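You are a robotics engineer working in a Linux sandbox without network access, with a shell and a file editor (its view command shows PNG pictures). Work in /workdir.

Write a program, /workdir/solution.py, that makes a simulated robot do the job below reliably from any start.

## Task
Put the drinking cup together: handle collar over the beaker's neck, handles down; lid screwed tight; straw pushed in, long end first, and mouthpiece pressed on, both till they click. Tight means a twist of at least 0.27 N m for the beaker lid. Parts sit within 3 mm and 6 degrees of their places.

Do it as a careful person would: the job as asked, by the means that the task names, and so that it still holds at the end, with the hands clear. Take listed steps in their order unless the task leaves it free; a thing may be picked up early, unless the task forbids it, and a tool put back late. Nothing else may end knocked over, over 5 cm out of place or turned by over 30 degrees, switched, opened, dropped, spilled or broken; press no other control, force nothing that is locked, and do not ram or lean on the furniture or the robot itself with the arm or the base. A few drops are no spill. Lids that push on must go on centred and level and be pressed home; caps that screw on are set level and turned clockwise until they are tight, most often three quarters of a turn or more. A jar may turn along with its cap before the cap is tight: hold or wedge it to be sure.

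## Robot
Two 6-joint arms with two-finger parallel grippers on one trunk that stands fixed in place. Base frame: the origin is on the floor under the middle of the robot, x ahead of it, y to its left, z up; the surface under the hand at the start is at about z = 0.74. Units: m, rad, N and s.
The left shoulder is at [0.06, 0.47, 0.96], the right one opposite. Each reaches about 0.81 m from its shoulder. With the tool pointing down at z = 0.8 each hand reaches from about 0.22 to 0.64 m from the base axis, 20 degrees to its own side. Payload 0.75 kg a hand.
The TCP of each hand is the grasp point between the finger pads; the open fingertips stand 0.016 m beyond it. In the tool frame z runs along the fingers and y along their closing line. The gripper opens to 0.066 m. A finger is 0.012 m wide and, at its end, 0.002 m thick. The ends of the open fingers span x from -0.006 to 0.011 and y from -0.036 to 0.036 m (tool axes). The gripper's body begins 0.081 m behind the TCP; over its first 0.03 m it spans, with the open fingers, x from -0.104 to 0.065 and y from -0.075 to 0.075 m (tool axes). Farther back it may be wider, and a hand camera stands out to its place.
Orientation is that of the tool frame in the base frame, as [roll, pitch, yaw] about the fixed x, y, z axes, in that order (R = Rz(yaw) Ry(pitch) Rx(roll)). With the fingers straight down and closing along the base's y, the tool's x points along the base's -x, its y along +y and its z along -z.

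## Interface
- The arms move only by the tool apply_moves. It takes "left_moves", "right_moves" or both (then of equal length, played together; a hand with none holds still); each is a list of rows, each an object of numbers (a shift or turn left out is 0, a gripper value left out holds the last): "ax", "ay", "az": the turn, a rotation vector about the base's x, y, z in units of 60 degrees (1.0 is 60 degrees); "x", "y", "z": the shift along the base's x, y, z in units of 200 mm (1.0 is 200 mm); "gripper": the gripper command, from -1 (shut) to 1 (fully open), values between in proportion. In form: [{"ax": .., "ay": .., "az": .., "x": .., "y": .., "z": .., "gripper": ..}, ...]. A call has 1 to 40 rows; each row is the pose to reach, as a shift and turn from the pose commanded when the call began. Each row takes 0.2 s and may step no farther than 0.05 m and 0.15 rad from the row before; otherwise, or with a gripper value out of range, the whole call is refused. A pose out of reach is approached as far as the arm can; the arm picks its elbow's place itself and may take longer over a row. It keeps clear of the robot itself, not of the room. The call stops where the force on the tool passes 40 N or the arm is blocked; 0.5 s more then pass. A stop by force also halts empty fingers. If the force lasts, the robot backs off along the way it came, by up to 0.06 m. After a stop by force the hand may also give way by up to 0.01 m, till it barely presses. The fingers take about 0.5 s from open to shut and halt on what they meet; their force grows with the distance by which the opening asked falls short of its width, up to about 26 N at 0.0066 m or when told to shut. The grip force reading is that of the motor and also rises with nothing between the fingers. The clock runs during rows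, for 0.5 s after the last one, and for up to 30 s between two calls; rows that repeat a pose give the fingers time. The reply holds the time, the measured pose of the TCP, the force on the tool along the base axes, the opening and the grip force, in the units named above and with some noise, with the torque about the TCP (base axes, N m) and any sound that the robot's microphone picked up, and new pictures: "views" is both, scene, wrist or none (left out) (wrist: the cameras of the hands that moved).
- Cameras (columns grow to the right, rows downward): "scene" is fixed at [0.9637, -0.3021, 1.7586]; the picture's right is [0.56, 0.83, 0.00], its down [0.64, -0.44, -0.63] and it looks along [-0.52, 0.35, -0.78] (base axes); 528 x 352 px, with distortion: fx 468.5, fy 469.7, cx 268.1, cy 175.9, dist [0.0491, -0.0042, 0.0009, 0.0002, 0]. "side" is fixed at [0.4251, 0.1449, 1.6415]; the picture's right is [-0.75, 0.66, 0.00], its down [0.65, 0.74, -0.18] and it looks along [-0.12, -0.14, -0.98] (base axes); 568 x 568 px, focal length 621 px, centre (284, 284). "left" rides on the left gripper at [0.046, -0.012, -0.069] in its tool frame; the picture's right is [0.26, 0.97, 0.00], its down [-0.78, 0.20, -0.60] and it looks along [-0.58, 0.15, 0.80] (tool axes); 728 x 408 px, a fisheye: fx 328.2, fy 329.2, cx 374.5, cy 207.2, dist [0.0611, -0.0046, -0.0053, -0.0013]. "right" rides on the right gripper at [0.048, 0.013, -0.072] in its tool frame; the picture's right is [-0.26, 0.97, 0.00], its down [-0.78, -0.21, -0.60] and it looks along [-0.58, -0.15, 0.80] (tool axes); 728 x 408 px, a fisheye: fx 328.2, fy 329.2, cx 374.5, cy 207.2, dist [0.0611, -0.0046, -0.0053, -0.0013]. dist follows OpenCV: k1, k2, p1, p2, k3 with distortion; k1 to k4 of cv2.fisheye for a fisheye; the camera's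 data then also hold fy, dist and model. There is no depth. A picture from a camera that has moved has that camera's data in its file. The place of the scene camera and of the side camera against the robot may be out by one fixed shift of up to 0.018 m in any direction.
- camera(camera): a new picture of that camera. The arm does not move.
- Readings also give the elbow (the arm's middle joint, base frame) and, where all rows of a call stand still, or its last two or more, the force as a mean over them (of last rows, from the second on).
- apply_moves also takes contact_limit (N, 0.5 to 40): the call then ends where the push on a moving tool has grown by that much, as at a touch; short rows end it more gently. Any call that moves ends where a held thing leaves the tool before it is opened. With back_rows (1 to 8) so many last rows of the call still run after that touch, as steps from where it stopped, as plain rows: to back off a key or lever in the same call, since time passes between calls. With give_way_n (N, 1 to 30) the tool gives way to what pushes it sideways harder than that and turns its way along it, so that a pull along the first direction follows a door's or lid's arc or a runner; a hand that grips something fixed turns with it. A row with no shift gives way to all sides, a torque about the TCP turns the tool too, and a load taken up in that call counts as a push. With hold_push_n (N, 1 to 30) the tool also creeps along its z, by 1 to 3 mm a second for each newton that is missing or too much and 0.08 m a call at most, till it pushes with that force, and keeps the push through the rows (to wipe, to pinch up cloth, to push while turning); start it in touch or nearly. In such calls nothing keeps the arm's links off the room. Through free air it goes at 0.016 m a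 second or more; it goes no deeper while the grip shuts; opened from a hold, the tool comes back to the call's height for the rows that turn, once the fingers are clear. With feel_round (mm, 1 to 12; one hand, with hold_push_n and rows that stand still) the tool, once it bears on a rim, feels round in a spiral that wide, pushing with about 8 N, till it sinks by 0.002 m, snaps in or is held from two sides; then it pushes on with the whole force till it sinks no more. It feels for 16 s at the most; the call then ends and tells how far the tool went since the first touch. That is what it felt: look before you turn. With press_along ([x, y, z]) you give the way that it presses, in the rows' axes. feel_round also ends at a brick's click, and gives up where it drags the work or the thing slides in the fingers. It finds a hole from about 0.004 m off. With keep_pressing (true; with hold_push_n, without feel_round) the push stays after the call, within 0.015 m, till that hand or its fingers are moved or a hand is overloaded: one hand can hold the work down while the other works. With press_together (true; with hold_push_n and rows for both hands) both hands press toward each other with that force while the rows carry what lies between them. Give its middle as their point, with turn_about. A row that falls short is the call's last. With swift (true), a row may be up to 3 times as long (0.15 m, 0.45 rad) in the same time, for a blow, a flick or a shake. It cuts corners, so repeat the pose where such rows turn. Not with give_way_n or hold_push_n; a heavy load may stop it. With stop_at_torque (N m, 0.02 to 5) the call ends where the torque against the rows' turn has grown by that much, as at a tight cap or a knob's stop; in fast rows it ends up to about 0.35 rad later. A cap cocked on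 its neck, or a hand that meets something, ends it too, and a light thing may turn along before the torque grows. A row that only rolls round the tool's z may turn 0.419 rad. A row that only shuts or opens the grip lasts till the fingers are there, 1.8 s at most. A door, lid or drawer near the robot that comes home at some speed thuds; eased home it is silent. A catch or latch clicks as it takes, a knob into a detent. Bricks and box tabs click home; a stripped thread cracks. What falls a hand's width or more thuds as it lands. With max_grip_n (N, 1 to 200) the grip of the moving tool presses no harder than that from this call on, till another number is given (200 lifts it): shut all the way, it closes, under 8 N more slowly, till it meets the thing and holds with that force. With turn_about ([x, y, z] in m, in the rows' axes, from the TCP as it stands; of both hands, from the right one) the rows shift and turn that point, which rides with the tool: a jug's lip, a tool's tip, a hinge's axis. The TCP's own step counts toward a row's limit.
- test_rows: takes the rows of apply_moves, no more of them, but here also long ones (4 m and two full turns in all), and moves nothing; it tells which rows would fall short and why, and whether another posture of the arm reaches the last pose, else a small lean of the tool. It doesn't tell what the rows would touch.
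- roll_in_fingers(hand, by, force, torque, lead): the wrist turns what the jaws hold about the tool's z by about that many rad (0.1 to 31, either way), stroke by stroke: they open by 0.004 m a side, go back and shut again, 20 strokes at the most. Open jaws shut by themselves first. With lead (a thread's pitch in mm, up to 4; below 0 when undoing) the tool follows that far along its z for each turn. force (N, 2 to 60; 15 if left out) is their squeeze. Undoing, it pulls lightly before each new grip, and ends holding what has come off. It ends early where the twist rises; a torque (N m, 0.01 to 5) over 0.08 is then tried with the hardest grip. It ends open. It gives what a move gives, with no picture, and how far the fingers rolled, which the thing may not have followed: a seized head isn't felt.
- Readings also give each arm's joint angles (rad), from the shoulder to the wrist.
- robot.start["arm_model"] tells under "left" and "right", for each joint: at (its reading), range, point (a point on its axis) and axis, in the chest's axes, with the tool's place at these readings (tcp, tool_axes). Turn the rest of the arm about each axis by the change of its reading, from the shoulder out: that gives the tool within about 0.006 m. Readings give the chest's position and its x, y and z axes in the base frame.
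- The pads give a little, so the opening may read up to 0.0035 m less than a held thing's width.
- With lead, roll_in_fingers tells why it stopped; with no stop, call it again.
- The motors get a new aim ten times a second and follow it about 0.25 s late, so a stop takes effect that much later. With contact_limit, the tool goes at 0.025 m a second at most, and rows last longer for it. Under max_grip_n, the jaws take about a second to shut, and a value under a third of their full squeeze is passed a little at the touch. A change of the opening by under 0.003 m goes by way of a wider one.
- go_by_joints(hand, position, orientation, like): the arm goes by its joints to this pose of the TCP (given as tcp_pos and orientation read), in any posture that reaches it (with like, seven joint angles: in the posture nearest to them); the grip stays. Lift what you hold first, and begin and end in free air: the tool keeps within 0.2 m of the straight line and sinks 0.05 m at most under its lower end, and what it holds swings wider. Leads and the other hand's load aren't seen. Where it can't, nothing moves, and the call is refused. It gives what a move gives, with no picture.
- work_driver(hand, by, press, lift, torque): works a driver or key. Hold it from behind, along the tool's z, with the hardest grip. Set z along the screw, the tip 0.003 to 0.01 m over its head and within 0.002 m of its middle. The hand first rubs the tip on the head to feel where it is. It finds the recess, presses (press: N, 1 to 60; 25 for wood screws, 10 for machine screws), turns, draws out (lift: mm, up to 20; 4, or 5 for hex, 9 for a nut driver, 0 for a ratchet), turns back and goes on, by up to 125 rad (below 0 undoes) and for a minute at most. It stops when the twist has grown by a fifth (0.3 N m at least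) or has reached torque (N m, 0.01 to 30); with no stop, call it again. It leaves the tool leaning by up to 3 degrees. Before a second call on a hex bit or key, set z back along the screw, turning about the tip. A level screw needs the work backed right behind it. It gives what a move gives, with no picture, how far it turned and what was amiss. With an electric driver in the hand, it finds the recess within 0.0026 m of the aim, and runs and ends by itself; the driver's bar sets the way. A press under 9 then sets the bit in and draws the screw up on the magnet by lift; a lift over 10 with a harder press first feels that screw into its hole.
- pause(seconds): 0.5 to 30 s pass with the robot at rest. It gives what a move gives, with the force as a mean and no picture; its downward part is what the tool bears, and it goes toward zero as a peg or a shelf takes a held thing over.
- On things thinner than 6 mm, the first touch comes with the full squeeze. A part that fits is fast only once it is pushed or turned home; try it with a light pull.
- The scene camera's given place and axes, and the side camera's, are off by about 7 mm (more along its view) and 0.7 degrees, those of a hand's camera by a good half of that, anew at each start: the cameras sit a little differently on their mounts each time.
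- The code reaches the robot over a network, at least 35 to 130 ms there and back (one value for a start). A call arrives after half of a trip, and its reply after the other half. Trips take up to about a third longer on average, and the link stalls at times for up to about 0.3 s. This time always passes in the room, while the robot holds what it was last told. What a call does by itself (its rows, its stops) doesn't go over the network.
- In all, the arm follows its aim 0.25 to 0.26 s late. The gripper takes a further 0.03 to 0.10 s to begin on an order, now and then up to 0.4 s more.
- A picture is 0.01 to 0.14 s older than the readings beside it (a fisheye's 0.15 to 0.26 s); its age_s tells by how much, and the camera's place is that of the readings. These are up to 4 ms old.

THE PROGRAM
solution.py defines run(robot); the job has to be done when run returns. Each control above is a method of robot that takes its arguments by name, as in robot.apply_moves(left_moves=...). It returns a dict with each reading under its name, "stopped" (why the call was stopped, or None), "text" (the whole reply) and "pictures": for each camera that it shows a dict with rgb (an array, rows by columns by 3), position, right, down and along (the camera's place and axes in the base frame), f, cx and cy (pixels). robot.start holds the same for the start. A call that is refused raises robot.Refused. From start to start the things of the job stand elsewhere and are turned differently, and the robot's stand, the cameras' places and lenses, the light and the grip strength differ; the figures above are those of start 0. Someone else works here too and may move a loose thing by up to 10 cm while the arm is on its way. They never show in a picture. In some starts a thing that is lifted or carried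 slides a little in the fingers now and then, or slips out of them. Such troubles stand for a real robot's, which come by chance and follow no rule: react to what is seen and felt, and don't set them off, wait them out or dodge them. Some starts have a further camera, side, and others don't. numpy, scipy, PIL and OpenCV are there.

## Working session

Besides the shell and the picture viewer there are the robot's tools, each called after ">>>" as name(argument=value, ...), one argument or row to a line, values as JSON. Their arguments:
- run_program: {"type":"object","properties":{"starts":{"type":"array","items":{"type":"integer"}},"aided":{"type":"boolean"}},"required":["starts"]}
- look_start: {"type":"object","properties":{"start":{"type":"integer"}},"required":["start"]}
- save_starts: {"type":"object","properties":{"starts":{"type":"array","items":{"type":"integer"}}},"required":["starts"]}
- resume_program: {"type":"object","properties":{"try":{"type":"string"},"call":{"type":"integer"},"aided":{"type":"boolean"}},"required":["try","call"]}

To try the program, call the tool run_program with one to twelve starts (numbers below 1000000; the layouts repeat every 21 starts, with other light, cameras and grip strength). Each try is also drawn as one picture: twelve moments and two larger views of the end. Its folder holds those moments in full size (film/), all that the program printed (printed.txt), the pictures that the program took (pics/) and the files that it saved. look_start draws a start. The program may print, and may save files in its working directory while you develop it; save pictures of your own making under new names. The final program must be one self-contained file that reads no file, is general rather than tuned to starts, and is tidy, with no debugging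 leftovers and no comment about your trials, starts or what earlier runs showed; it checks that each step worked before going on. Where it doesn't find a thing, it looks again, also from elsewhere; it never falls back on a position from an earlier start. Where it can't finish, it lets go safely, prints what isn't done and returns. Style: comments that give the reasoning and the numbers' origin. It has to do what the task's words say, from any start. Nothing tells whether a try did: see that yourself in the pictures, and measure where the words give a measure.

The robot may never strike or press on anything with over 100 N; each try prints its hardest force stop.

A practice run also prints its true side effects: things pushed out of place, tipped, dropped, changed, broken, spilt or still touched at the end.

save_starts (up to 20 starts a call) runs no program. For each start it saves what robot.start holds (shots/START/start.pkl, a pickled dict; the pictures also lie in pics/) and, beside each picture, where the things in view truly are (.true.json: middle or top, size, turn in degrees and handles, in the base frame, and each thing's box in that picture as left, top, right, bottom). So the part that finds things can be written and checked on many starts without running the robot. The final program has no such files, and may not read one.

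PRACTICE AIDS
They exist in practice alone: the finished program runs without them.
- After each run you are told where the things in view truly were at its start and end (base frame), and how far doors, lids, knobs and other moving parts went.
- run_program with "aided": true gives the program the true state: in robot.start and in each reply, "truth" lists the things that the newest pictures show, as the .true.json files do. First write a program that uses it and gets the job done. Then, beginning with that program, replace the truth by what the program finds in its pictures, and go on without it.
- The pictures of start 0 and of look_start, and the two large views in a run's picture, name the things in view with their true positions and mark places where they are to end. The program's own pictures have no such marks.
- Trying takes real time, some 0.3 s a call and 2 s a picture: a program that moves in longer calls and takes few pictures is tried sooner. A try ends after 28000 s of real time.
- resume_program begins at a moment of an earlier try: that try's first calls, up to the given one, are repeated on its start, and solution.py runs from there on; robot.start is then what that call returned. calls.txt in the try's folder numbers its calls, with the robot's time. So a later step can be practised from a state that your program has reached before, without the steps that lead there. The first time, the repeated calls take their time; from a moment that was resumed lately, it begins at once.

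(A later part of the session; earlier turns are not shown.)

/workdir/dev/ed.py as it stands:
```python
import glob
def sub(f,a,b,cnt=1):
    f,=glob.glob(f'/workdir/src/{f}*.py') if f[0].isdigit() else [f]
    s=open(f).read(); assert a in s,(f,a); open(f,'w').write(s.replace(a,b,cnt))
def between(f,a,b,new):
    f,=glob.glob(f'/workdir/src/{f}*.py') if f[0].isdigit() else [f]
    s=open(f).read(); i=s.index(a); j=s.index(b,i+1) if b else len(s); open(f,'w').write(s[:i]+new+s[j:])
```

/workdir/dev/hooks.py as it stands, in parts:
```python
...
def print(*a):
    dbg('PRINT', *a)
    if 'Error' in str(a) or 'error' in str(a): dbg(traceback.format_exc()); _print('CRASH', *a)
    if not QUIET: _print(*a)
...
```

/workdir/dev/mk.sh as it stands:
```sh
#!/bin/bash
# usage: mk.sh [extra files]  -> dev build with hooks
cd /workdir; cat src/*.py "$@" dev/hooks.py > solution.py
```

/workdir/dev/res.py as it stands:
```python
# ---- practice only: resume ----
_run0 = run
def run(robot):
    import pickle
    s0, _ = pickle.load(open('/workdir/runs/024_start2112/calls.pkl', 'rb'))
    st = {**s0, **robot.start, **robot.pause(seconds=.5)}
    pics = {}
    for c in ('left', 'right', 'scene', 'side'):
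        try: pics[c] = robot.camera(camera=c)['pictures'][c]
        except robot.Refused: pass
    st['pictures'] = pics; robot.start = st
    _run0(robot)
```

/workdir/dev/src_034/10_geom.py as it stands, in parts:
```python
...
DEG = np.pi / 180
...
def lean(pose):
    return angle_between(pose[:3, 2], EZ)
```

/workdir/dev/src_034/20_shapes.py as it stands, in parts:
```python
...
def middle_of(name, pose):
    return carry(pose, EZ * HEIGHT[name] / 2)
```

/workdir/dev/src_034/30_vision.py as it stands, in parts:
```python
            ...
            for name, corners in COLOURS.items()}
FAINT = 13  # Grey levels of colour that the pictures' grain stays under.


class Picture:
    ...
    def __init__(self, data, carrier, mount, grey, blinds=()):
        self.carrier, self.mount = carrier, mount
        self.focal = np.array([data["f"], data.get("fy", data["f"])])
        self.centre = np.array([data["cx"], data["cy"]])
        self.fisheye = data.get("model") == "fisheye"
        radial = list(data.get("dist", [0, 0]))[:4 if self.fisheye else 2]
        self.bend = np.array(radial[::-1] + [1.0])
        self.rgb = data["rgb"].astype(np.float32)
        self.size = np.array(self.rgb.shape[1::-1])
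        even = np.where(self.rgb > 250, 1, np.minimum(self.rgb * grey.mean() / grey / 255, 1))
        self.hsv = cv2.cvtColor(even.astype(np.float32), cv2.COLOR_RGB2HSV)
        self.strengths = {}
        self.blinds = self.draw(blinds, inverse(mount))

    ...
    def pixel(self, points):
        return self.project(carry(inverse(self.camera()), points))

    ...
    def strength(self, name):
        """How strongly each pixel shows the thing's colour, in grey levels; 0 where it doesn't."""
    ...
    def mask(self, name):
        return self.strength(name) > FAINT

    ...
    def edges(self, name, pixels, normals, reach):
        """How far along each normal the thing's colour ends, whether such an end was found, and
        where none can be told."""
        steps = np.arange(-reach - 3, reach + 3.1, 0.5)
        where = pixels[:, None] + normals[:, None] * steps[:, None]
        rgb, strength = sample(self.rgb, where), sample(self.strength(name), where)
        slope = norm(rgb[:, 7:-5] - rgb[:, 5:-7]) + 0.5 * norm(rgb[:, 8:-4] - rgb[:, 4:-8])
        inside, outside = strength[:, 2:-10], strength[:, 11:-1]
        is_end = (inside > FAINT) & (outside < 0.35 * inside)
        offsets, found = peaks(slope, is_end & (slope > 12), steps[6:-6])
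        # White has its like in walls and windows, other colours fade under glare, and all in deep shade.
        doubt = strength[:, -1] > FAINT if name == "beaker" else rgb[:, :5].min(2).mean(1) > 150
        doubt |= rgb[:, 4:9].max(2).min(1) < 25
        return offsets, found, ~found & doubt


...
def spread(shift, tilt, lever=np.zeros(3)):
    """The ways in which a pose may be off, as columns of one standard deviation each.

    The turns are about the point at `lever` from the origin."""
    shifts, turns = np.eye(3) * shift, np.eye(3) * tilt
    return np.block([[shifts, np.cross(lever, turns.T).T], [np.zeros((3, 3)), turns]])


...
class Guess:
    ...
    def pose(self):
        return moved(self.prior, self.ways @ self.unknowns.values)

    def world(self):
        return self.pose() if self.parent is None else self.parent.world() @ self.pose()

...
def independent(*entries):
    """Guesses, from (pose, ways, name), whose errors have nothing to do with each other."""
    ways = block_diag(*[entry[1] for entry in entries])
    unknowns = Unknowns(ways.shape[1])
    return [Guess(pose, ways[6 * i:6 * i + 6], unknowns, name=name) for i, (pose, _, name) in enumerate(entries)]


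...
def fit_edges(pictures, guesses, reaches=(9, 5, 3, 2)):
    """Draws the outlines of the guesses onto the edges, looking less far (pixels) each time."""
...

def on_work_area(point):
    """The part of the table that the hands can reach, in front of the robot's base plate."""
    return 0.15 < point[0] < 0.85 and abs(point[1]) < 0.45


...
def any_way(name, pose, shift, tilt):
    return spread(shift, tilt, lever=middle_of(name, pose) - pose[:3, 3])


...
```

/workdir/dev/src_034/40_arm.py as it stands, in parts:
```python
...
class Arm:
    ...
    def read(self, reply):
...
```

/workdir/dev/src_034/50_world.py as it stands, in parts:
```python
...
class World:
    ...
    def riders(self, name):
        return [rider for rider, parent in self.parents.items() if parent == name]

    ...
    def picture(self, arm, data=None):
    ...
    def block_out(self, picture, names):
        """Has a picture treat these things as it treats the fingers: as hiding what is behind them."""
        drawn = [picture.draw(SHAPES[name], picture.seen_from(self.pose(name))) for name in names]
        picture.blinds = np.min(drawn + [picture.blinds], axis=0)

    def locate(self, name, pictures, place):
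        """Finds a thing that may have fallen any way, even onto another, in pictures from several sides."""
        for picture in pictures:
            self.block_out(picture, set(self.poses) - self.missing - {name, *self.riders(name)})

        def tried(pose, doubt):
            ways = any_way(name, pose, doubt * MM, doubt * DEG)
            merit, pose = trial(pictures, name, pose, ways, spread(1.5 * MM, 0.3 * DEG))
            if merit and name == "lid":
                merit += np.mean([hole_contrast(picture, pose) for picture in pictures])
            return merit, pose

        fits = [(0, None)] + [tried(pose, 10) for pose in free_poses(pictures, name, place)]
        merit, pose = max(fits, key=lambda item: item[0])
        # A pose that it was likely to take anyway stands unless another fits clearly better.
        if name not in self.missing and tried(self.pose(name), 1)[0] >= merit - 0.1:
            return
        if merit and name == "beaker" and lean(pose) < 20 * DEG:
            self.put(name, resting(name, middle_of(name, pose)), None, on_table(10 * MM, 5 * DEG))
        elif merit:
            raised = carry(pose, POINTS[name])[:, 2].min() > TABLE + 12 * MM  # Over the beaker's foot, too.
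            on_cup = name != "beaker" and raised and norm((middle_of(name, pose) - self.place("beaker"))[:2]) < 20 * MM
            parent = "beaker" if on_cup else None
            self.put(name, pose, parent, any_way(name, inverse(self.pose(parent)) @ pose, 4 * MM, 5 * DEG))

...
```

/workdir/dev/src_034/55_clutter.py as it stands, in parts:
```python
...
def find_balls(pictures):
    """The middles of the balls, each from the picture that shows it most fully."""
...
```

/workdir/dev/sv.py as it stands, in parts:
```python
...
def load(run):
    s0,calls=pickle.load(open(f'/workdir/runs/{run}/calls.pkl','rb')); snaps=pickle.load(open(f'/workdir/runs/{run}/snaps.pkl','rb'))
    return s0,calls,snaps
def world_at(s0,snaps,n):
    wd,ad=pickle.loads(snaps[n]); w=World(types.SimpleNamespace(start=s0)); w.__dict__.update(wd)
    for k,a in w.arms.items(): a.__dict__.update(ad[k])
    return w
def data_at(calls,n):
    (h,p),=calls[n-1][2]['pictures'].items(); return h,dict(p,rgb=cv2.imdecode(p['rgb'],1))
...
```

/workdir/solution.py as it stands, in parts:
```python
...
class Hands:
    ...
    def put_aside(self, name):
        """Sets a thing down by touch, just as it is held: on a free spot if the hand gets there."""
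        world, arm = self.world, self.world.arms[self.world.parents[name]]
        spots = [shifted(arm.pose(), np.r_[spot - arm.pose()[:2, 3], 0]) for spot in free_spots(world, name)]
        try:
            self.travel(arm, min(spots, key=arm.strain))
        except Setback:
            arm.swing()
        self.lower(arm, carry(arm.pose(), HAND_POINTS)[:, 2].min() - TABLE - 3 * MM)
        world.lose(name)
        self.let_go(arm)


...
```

```bash
cd /workdir && grep -n "def find_balls" -A17 src/55_clutter.py | cut -d- -f2-; python3 - <<'EOF'
exec(open('/workdir/dev/ed.py').read())
sub('50','''            self.block_out(picture, set(self.poses) - self.missing - {name, *self.riders(name)})

        def tried''','''            self.block_out(picture, set(self.poses) - self.missing - {name, *self.riders(name)})
            picture.blinds[picture.glare & ~picture.mask(name)] = 0

        def tried''')
sub('50','''            return merit, pose

        fits''','''            return merit * on_work_area(middle_of(name, pose)), pose

        fits''')
sub('30','''        self.strengths = {}
''','''        self.glare = self.rgb.max(2) > 245  # Where the hue can't be trusted.
        self.strengths = {}
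''')
EOF
cat > /tmp/t.py <<'EOF'
exec(open('/workdir/dev/sv.py').read())
s0,calls,snaps=load('035_start9')
def pic(n):
    w=world_at(s0,snaps,n); h,d=data_at(calls,n); p=w.picture(w.arms[h],d); p.carrier,=independent((w.arms[h].pose(),spread(0,0),None)); return p
for n in sorted(snaps)[:6]+[k for k in sorted(snaps) if 100<k<126]: print(n,np.array(list(find_balls([pic(n)])))[...,:2].round(2).tolist(), pic(n).pixel(np.array([.465,-.488,.77])).round())
s0,calls,snaps=load('035_start12')
for ns in ((771,773,776),(779,781,784),(787,789,791)):
    w=world_at(s0,snaps,ns[-1]); w.locate('mouthpiece',[pic(n) for n in ns],np.array([.4,0,.75]))
    print(w.missing,middle_of('mouthpiece',w.pose('mouthpiece')),lean(w.pose('mouthpiece'))/DEG)
    if not w.missing:
        for n in ns:
            p=pic(n); g,p.carrier=independent((w.pose('mouthpiece'),any_way('mouthpiece',w.pose('mouthpiece'),.002,.05),'mouthpiece'),(p.carrier.world(),spread(0,0),None)); fit_edges([p],[g]); print('  ',g.support,g.expected)
EOF
OMP_NUM_THREADS=1 python3 /tmp/t.py
```

```text
36:def find_balls(pictures):
    """The middles of the balls, each from the picture that shows it most fully."""
    sightings = []
    for picture in pictures:
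        _, _, stats, centres = cv2.connectedComponentsWithStats(picture.mask("ball").astype(np.uint8))
        for area, centre in zip(stats[1:, cv2.CC_STAT_AREA], centres[1:]):
            middle = picture.point_at_height(centre, TABLE + BALL + 1 * MM)
            full = np.pi * (picture.focal[0] * BALL / norm(middle - picture.camera()[:3, 3])) ** 2
            if 0.35 < area / full < 1.5 and on_work_area(middle):
                sightings.append((abs(area / full - 1), middle))
    balls = []
    for _, middle in sorted(sightings, key=lambda item: item[0]):
        if all(norm(middle - ball) > 1.3 * BALL for ball in balls):
            balls.append(middle)
    return balls


def find_clutter(world, pictures):
7 [[0.49, -0.08], [0.65, 0.03]] [ 47. 220.]
14 [[0.52, -0.28], [0.48, -0.09], [0.64, 0.02]] [139. 220.]
16 [[0.64, 0.01], [0.48, -0.09]] [125. 231.]
18 [[0.64, 0.01]] [ -0. 226.]
20 [[0.64, 0.01], [0.47, -0.1], [0.5, -0.29]] [-36. -14.]
22 [[0.5, -0.29]] [191. 132.]
104 [[0.51, -0.29], [0.65, 0.0]] [90. 72.]
106 [[0.64, 0.01], [0.5, -0.29], [0.48, -0.11]] [ 4. 92.]
108 [[0.64, 0.01], [0.5, -0.29], [0.48, -0.11]] [-2. 88.]
112 [] [384. 546.]
117 [[0.47, -0.1], [0.63, 0.02], [0.5, -0.28]] [159. 201.]
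119 [[0.47, -0.1], [0.5, -0.29], [0.63, 0.02]] [153. 258.]
121 [[0.5, -0.29]] [174. 243.]
123 [[0.5, -0.28]] [452. 491.]
125 [[0.5, -0.28]] [442. 535.]
set() [ 0.46  -0.016  0.747] 96.08644389483406
   16 21
   6 29
   16 28
set() [ 0.46  -0.016  0.746] 96.88758107115734
   11 19
   13 22
   32 33
set() [ 0.463 -0.018  0.745] 91.5158989455979
   18 24
   19 29
   8 16
```

```bash
cd /workdir && python3 - <<'EOF'
exec(open('/workdir/dev/ed.py').read())
sub('30','''        doubt = strength[:, -1] > FAINT if name == "beaker" else rgb[:, :5].min(2).mean(1) > 150
''','''        glare = (rgb[:, :5].min(2).mean(1) > 150) | (rgb[:, :5].max(2).mean(1) > CLIPPED)
        doubt = strength[:, -1] > FAINT if name == "beaker" else glare
''')
sub('30','''        self.glare = self.rgb.max(2) > 245  # Where the hue can't be trusted.
''','')
sub('30','''FAINT = 13  # Grey levels of colour that the pictures' grain stays under.
''','''FAINT = 13  # Grey levels of colour that the pictures' grain stays under.
CLIPPED = 245  # With a channel this near the end of its scale, the hue shifts: orange turns yellow.
''')
sub('50','picture.blinds[picture.glare & ~picture.mask(name)] = 0','picture.blinds[(picture.rgb.max(2) > CLIPPED) & ~picture.mask(name)] = 0  # Glare hides it as well.')
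sub('30','''def on_work_area(point):''','''def on_work_area(point, margin=0.0):''')
sub('30','abs(point[1]) < 0.45','abs(point[1]) < 0.45 + margin')
sub('55','and on_work_area(middle):','and on_work_area(middle, margin=0.2):  # The hand stands out that far.')
EOF
python3 dev/lint.py; OMP_NUM_THREADS=1 python3 /tmp/t.py | sed -n '3,6p;16,30p'; grep -n "^GRID" src/55_clutter.py
cat > /tmp/u.py <<'EOF'
exec(open('/workdir/dev/sv.py').read())
import os
for run in sorted(os.path.basename(d) for d in glob.glob('/workdir/runs/02[12]_*')):
    s0,calls,snaps=load(run)
    def pic(n):
        w=world_at(s0,snaps,n); h,d=data_at(calls,n); p=w.picture(w.arms[h],d); p.carrier,=independent((w.arms[h].pose(),spread(0,0),None)); return p
    B=find_balls([pic(n) for n in sorted(snaps)[2:6]]); print(run[-3:],[b[:2].round(2).tolist() for b in B if abs(b[1])>.45],end='; ')
EOF
OMP_NUM_THREADS=1 python3 /tmp/u.py
```

```text
blank runs 0 lines 2074
16 [[0.64, 0.01], [0.48, -0.09], [0.67, -0.52]] [125. 231.]
18 [[0.65, -0.49], [0.64, 0.01]] [ -0. 226.]
20 [[0.64, 0.01], [0.47, -0.1], [0.5, -0.29]] [-36. -14.]
22 [[0.5, -0.29], [0.46, -0.49], [0.47, -0.59], [0.67, -0.51]] [191. 132.]
set() [ 0.462 -0.016  0.747] 96.5059067108115
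   19 23
   9 29
   17 20
set() [ 0.46  -0.016  0.746] 96.88758107115734
   11 11
   13 14
   32 32
set() [ 0.463 -0.018  0.745] 91.5158989455979
   18 20
   19 29
   8 13
10:GRID = np.moveaxis(np.mgrid[0.25:0.75:CELL, -0.5:0.5:CELL], 0, -1)
105 [[0.64, -0.61]]; 106 [[0.52, -0.49]]; 107 [[0.51, -0.54], [0.52, -0.64]]; 108 []; 109 [[0.65, -0.62], [0.47, -0.59]]; 110 [[0.51, -0.49]]; 111 [[0.63, -0.62], [0.46, -0.59]]; 112 [[0.63, -0.62]]; 113 [[0.65, -0.61]]; 114 []; 115 [[0.63, -0.62]]; 116 [[0.46, -0.55]]; 117 [[0.63, -0.61]]; 118 [[0.46, -0.49]]; 119 [[0.63, -0.61]]; 120 [[0.46, -0.59]]; 121 [[0.51, -0.64], [0.51, -0.59], [0.73, -0.62]]; 122 [[0.46, -0.54], [0.47, -0.64]]; 123 []; 124 []; 125 [[0.46, -0.59], [0.64, -0.62]]; 
```

```bash
cd /workdir && rm -rf dev/src_036 && cp -r src dev/src_036 && dev/mk.sh dev/res.py
```

```text
(no output)
```

>>> resume_program(
  try="035_start12",
  call=771,
  aided=true,
)

```text
start 12: the program ran to its end; ended at 1881 s after 362 calls; force stops 1, the hardest at 46 N; side effects: travel mug tipped; travel mug was pushed out of place; dc straw is still touched; travel mug/cap was dropped, not set down; picture: runs/036_start12/film.png
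truly, at the start (base frame, m): drinking beaker middle [0.394, 0.027, 0.789], turned -105.0 degrees; handle collar middle [0.568, 0.071, 0.771], turned 25.0 degrees; beaker lid middle [0.414, 0.181, 0.753], turned -31.0 degrees; valve straw middle [0.496, -0.07, 0.808], turned -94.0 degrees; mouthpiece middle [0.493, -0.114, 0.778], turned -94.0 degrees; foam ball middle [0.476, -0.201, 0.772], turned -87.0 degrees; straw holder middle [0.494, -0.092, 0.756], turned -94.0 degrees; tumbler middle [0.445, 0.33, 0.786], turned -90.0 degrees; lid middle [0.58, 0.33, 0.9], turned -60.0 degrees; second target rod middle [0.552, -0.196, 0.774], turned to -0.0 degrees (shut 0.0, open 8.0); travel mug middle [0.58, 0.33, 0.816], turned -60.0 degrees; foam ball middle [0.641, -0.087, 0.772], turned -83.0 degrees; foam ball middle [0.508, -0.392, 0.773], turned -75.0 degrees; fifth target rod middle [0.567, -0.377, 0.774], turned to 0.0 degrees (shut 0.0, open 8.0); wooden peg middle [0.43, 0.5, 0.77], turned -90.0 degrees
truly, at the end (base frame, m): drinking beaker middle [0.251, -0.074, 0.774], turned -45.0 degrees; handle collar middle [0.248, -0.077, 0.775], turned 131.0 degrees; beaker lid middle [0.214, -0.105, 0.772], turned 130.0 degrees; valve straw middle [0.224, -0.097, 0.772], turned 131.0 degrees; mouthpiece middle [0.454, -0.019, 0.748], turned -177.0 degrees; tumbler middle [0.445, 0.33, 0.786], turned -90.0 degrees; foam ball middle [0.476, -0.201, 0.772], turned -87.0 degrees; foam ball middle [0.508, -0.392, 0.773], turned -75.0 degrees; wooden peg middle [0.43, 0.5, 0.77], turned -90.0 degrees; travel mug middle [0.55, 0.227, 0.779], turned -25.0 degrees; lid middle [0.523, 0.148, 0.785], turned -25.0 degrees; second target rod middle [0.552, -0.196,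 0.774], turned to -0.0 degrees (shut 0.0, open 8.0); fifth target rod middle [0.567, -0.377, 0.774], turned to 0.0 degrees (shut 0.0, open 8.0); wooden peg middle [0.43, 0.57, 0.77], turned -90.0 degrees; straw holder middle [0.494, -0.093, 0.756], turned -94.0 degrees; wooden peg middle [0.564, 0.482, 0.776], turned -90.0 degrees
truly, parts that move: second target rod turns from 0 (shut) to 8 (open) degrees: -0 at the start, -0 to -0 on the way, -0 at the end; fifth target rod turns from 0 (shut) to 8 (open) degrees: 0 at the start, 0 to 0 on the way, 0 at the end; first target rod turns from 0 (shut) to 8 (open) degrees: -0 at the start, -0 to -0 on the way, -0 at the end; fourth target rod turns from 0 (shut) to 8 (open) degrees: 0 at the start, 0 to 0 on the way, 0 at the end; first servo bracket turns from -2 (shut) to 90 (open) degrees: -1.6 at the start, -1.6 to -1.6 on the way, -1.6 at the end; sixth target rod turns from 0 (shut) to 8 (open) degrees: 0 at the start, 0 to 0 on the way, 0 at the end; fifth servo bracket turns from -1 (shut) to 90 (open) degrees: -1.4 at the start, -1.4 to -1.4 on the way, -1.4 at the end; seventh target button slides from 0 (shut) to 3 (open) mm: -0 at the start, -0 to -0 on the way, -0 at the end
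```

```bash
cd /workdir && cat dev/src_023/*.py > solution.py; grep -E 'PRINT|> take|press' runs/036_start12/log.txt | sed -E 's/PRINT //; s/Setback: //; s/ [0-9]+s\]/]/' | cut -c1-120 | head -24
```

```text
[32] the lid isn't where it was
[42] locate beaker 3 MISSING bea[347. 22.] y-107 t0 z0
[49] locate beaker 3 MISSING bea[347. 22.] y-107 t0 z0
[55] locate beaker 3 MISSING bea[347. 22.] y-107 t0 z0
[63] locate beaker 3 MISSING bea[347. 22.] y-107 t0 z0
[102] the left hand fell short: stopped in row 11 (left hand): the force on the tool passed its limit at 46 N (the readi
[179] the holder is nowhere to be seen
[259] the holder is nowhere to be seen
[269] locate beaker 3 MISSING bea[251. -74.] y-45 t93 z-20
[276] locate beaker 3 MISSING bea[251. -74.] y-45 t93 z-20
[282] locate beaker 3 MISSING bea[251. -74.] y-45 t93 z-20
[289] locate beaker 3 MISSING bea[251. -74.] y-45 t93 z-20
[295] locate beaker 3 ('new', None, 87, ([-100., -8., 44.])) bea[251. -74.] y-45 t93 z-20
[301] locate lid 3 ('new', None, 92, ([6., 2., -1.])) lid[214. -105.] y130 t93 z-7
[307] locate collar 3 MISSING col[248. -77.] y131 t93 z-6
[314] locate collar 3 ('new', None, 92, ([8., 2., -1.])) col[248. -77.] y131 t93 z-6
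[314] no hand can take the beaker as it lies
[318] no hand can take the beaker as it lies
[322] no hand can take the beaker as it lies
[326] no hand can take the beaker as it lies
[330] no hand can take the beaker as it lies
[334] no hand can take the beaker as it lies
[338] no hand can take the beaker as it lies
[342] no hand can take the beaker as it lies
```

```bash
cd /workdir && grep -vE '> (watch|park|recover)' runs/036_start12/log.txt | sed -E 's/PRINT //; s/Setback: //; s/ [0-9]+s\]/]/' | cut -c1-190 | awk -F'[][]' '$2<=42 || ($2>=64 && $2<=102)'
```

```text
[12] mount 0.86 [0.1 1.7 4.3 -3. 3.8 -4. ]
[12] look l col 80/115[6 19 -22] lid 0/4[22 -8 -84] MISSING {'beaker', 'holder'} 0.6s
[19] mount 0.74 [0.6 -4.7 0.3 1.5 -0.9 0.3]
[19] look r col 106/131[4 16 -22] lid 0/7[22 -8 -84] MISSING {'beaker', 'holder'} 0.4s
[21] look l col 46/53[6 12 -22] MISSING {'beaker', 'holder'} 0.4s
[23] look l col 110/162[7 10 -22] MISSING {'lid', 'beaker', 'holder'} 0.6s
[25] look r col 111/199[5 9 -22] MISSING {'lid', 'beaker', 'holder'} 0.6s
[27] look r col 38/38[6 8 -22] lid 0/8[4 -13 0] bea 24/28[4 -13 0] MISSING {'holder'} 0.4s
[27] > screw
[32] look l col 139/205[7 6 -22] MISSING {'lid', 'beaker', 'holder'} 1.0s
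[32] the lid isn't where it was
[35] > find beaker
[38] look l MISSING {'collar', 'lid', 'beaker', 'holder'} 1.1s
[40] look l col 137/239[7 6 -22] MISSING {'lid', 'beaker', 'holder'} 1.1s
[42] look r col 134/189[7 5 -22] MISSING {'beaker', 'holder'} 1.3s
[42] locate beaker 3 MISSING bea[347. 22.] y-107 t0 z0
[66] look l col 63/69[7 -5 -7] lid 29/30[5 -2 -2] bea 14/14[5 -2 0] MISSING {'holder'} 0.6s
[66] > screw
[71] look l col 109/113[6 -4 -5]t0/1 lid 139/146[5 -3 -5]t0/1 MISSING {'holder'} 0.1s
[73] look l col 116/143[6 -4 -5]t0/1 lid 147/155[5 -3 -5]t0/1 MISSING {'holder'} 0.2s
[76] look l col 132/150[6 -4 -5]t0/1 lid 153/162[5 -3 -5]t0/2 MISSING {'holder'} 0.2s
[79] > stroke left
[82] < stroke True 0.57
[84] look lr col 192/246[6 0 -3] lid 208/257[7 0 -3]t0/1 bea 29/35[8 -1 0] MISSING {'holder'} 0.8s
[84] > leave lid left 
[89] look lr col 154/192[7 2 -3] lid 221/245[7 1 -2]t0/2 bea 28/28[8 0 0] MISSING {'holder'} 0.4s
[89] < leave [-0.4 1.1 81.8] 1.62 lid[347. 23.] y82 t0 z84 bea[347. 23.] y-119 t0 z0
[89] > find holder
[94] look r col 40/40[7 2 -3] lid 1/1[7 2 -2]t0/2 bea 20/20[8 0 0] MISSING {'holder'} 0.3s
[96] look r col 91/95[7 3 -2] lid 2/2[7 3 -1]t0/1 bea 41/41[8 1 0] MISSING {'holder'} 0.3s
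[99] look l col 57/57[7 3 -2] lid 104/104[7 3 -2]t0/1 MISSING {'holder'} 0.3s
[101] look l MISSING {'holder'} 0.1s
[102]   TEXT apply_moves stops so far: 1, the hardest at 46 N
[102]   TEXT apply_moves stopped in row 11 (left hand): the force on the tool passed its limit at 46 N (the readings are from after the stop); the commanded pose is now the measured one
[102] the left hand fell short: stopped in row 11 (left hand): the force on the tool passed its limit at 46 N (the readings are from after the stop); the commanded pose is now the measured o
```

```bash
cd /workdir && ls && ls dev && diff -r dev/src_034 src; wc -l src/*.py
```

```text
dev
pics
runs
shots
solution.py
src
start0
20_shapes_old.py
30_vision_old.py
base0.py
cal.py
cal2.py
calls.py
cl.py
crop.py
cup.py
drop.py
drop2.py
ds.py
ed.py
en.py
err.py
ev.sh
few.py
fing0.py
fing1.py
hooks.py
lag.py
lay.py
lint.py
lst.py
mk.sh
mont.py
pl.py
pl2.py
probe.py
res.py
roc.py
src_016
src_019
src_023
src_034
src_036
stiff.py
sum.sh
sv.py
t1.py
t2.py
t3.py
t4.py
tq.py
tw.py
diff -r dev/src_034/30_vision.py src/30_vision.py
17a18
> CLIPPED = 245  # With a channel this near the end of its scale, the hue shifts: orange turns yellow.
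129c130,131
<         doubt = strength[:, -1] > FAINT if name == "beaker" else rgb[:, :5].min(2).mean(1) > 150
---
>         glare = (rgb[:, :5].min(2).mean(1) > 150) | (rgb[:, :5].max(2).mean(1) > CLIPPED)
>         doubt = strength[:, -1] > FAINT if name == "beaker" else glare
323c325
< def on_work_area(point):
---
> def on_work_area(point, margin=0.0):
325c327
<     return 0.15 < point[0] < 0.85 and abs(point[1]) < 0.45
---
>     return 0.15 < point[0] < 0.85 and abs(point[1]) < 0.45 + margin
diff -r dev/src_034/50_world.py src/50_world.py
221a222
>             picture.blinds[(picture.rgb.max(2) > CLIPPED) & ~picture.mask(name)] = 0  # Glare hides it as well.
228c229
<             return merit, pose
---
>             return merit * on_work_area(middle_of(name, pose)), pose
diff -r dev/src_034/55_clutter.py src/55_clutter.py
44c44
<             if 0.35 < area / full < 1.5 and on_work_area(middle):
---
>             if 0.35 < area / full < 1.5 and on_work_area(middle, margin=0.2):  # The hand stands out that far.
   107 src/10_geom.py
   108 src/20_shapes.py
   440 src/30_vision.py
    68 src/35_fingers.py
   246 src/40_arm.py
   252 src/50_world.py
    73 src/55_clutter.py
   230 src/60_plan.py
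   261 src/65_hands.py
   289 src/70_job.py
  2074 total
```

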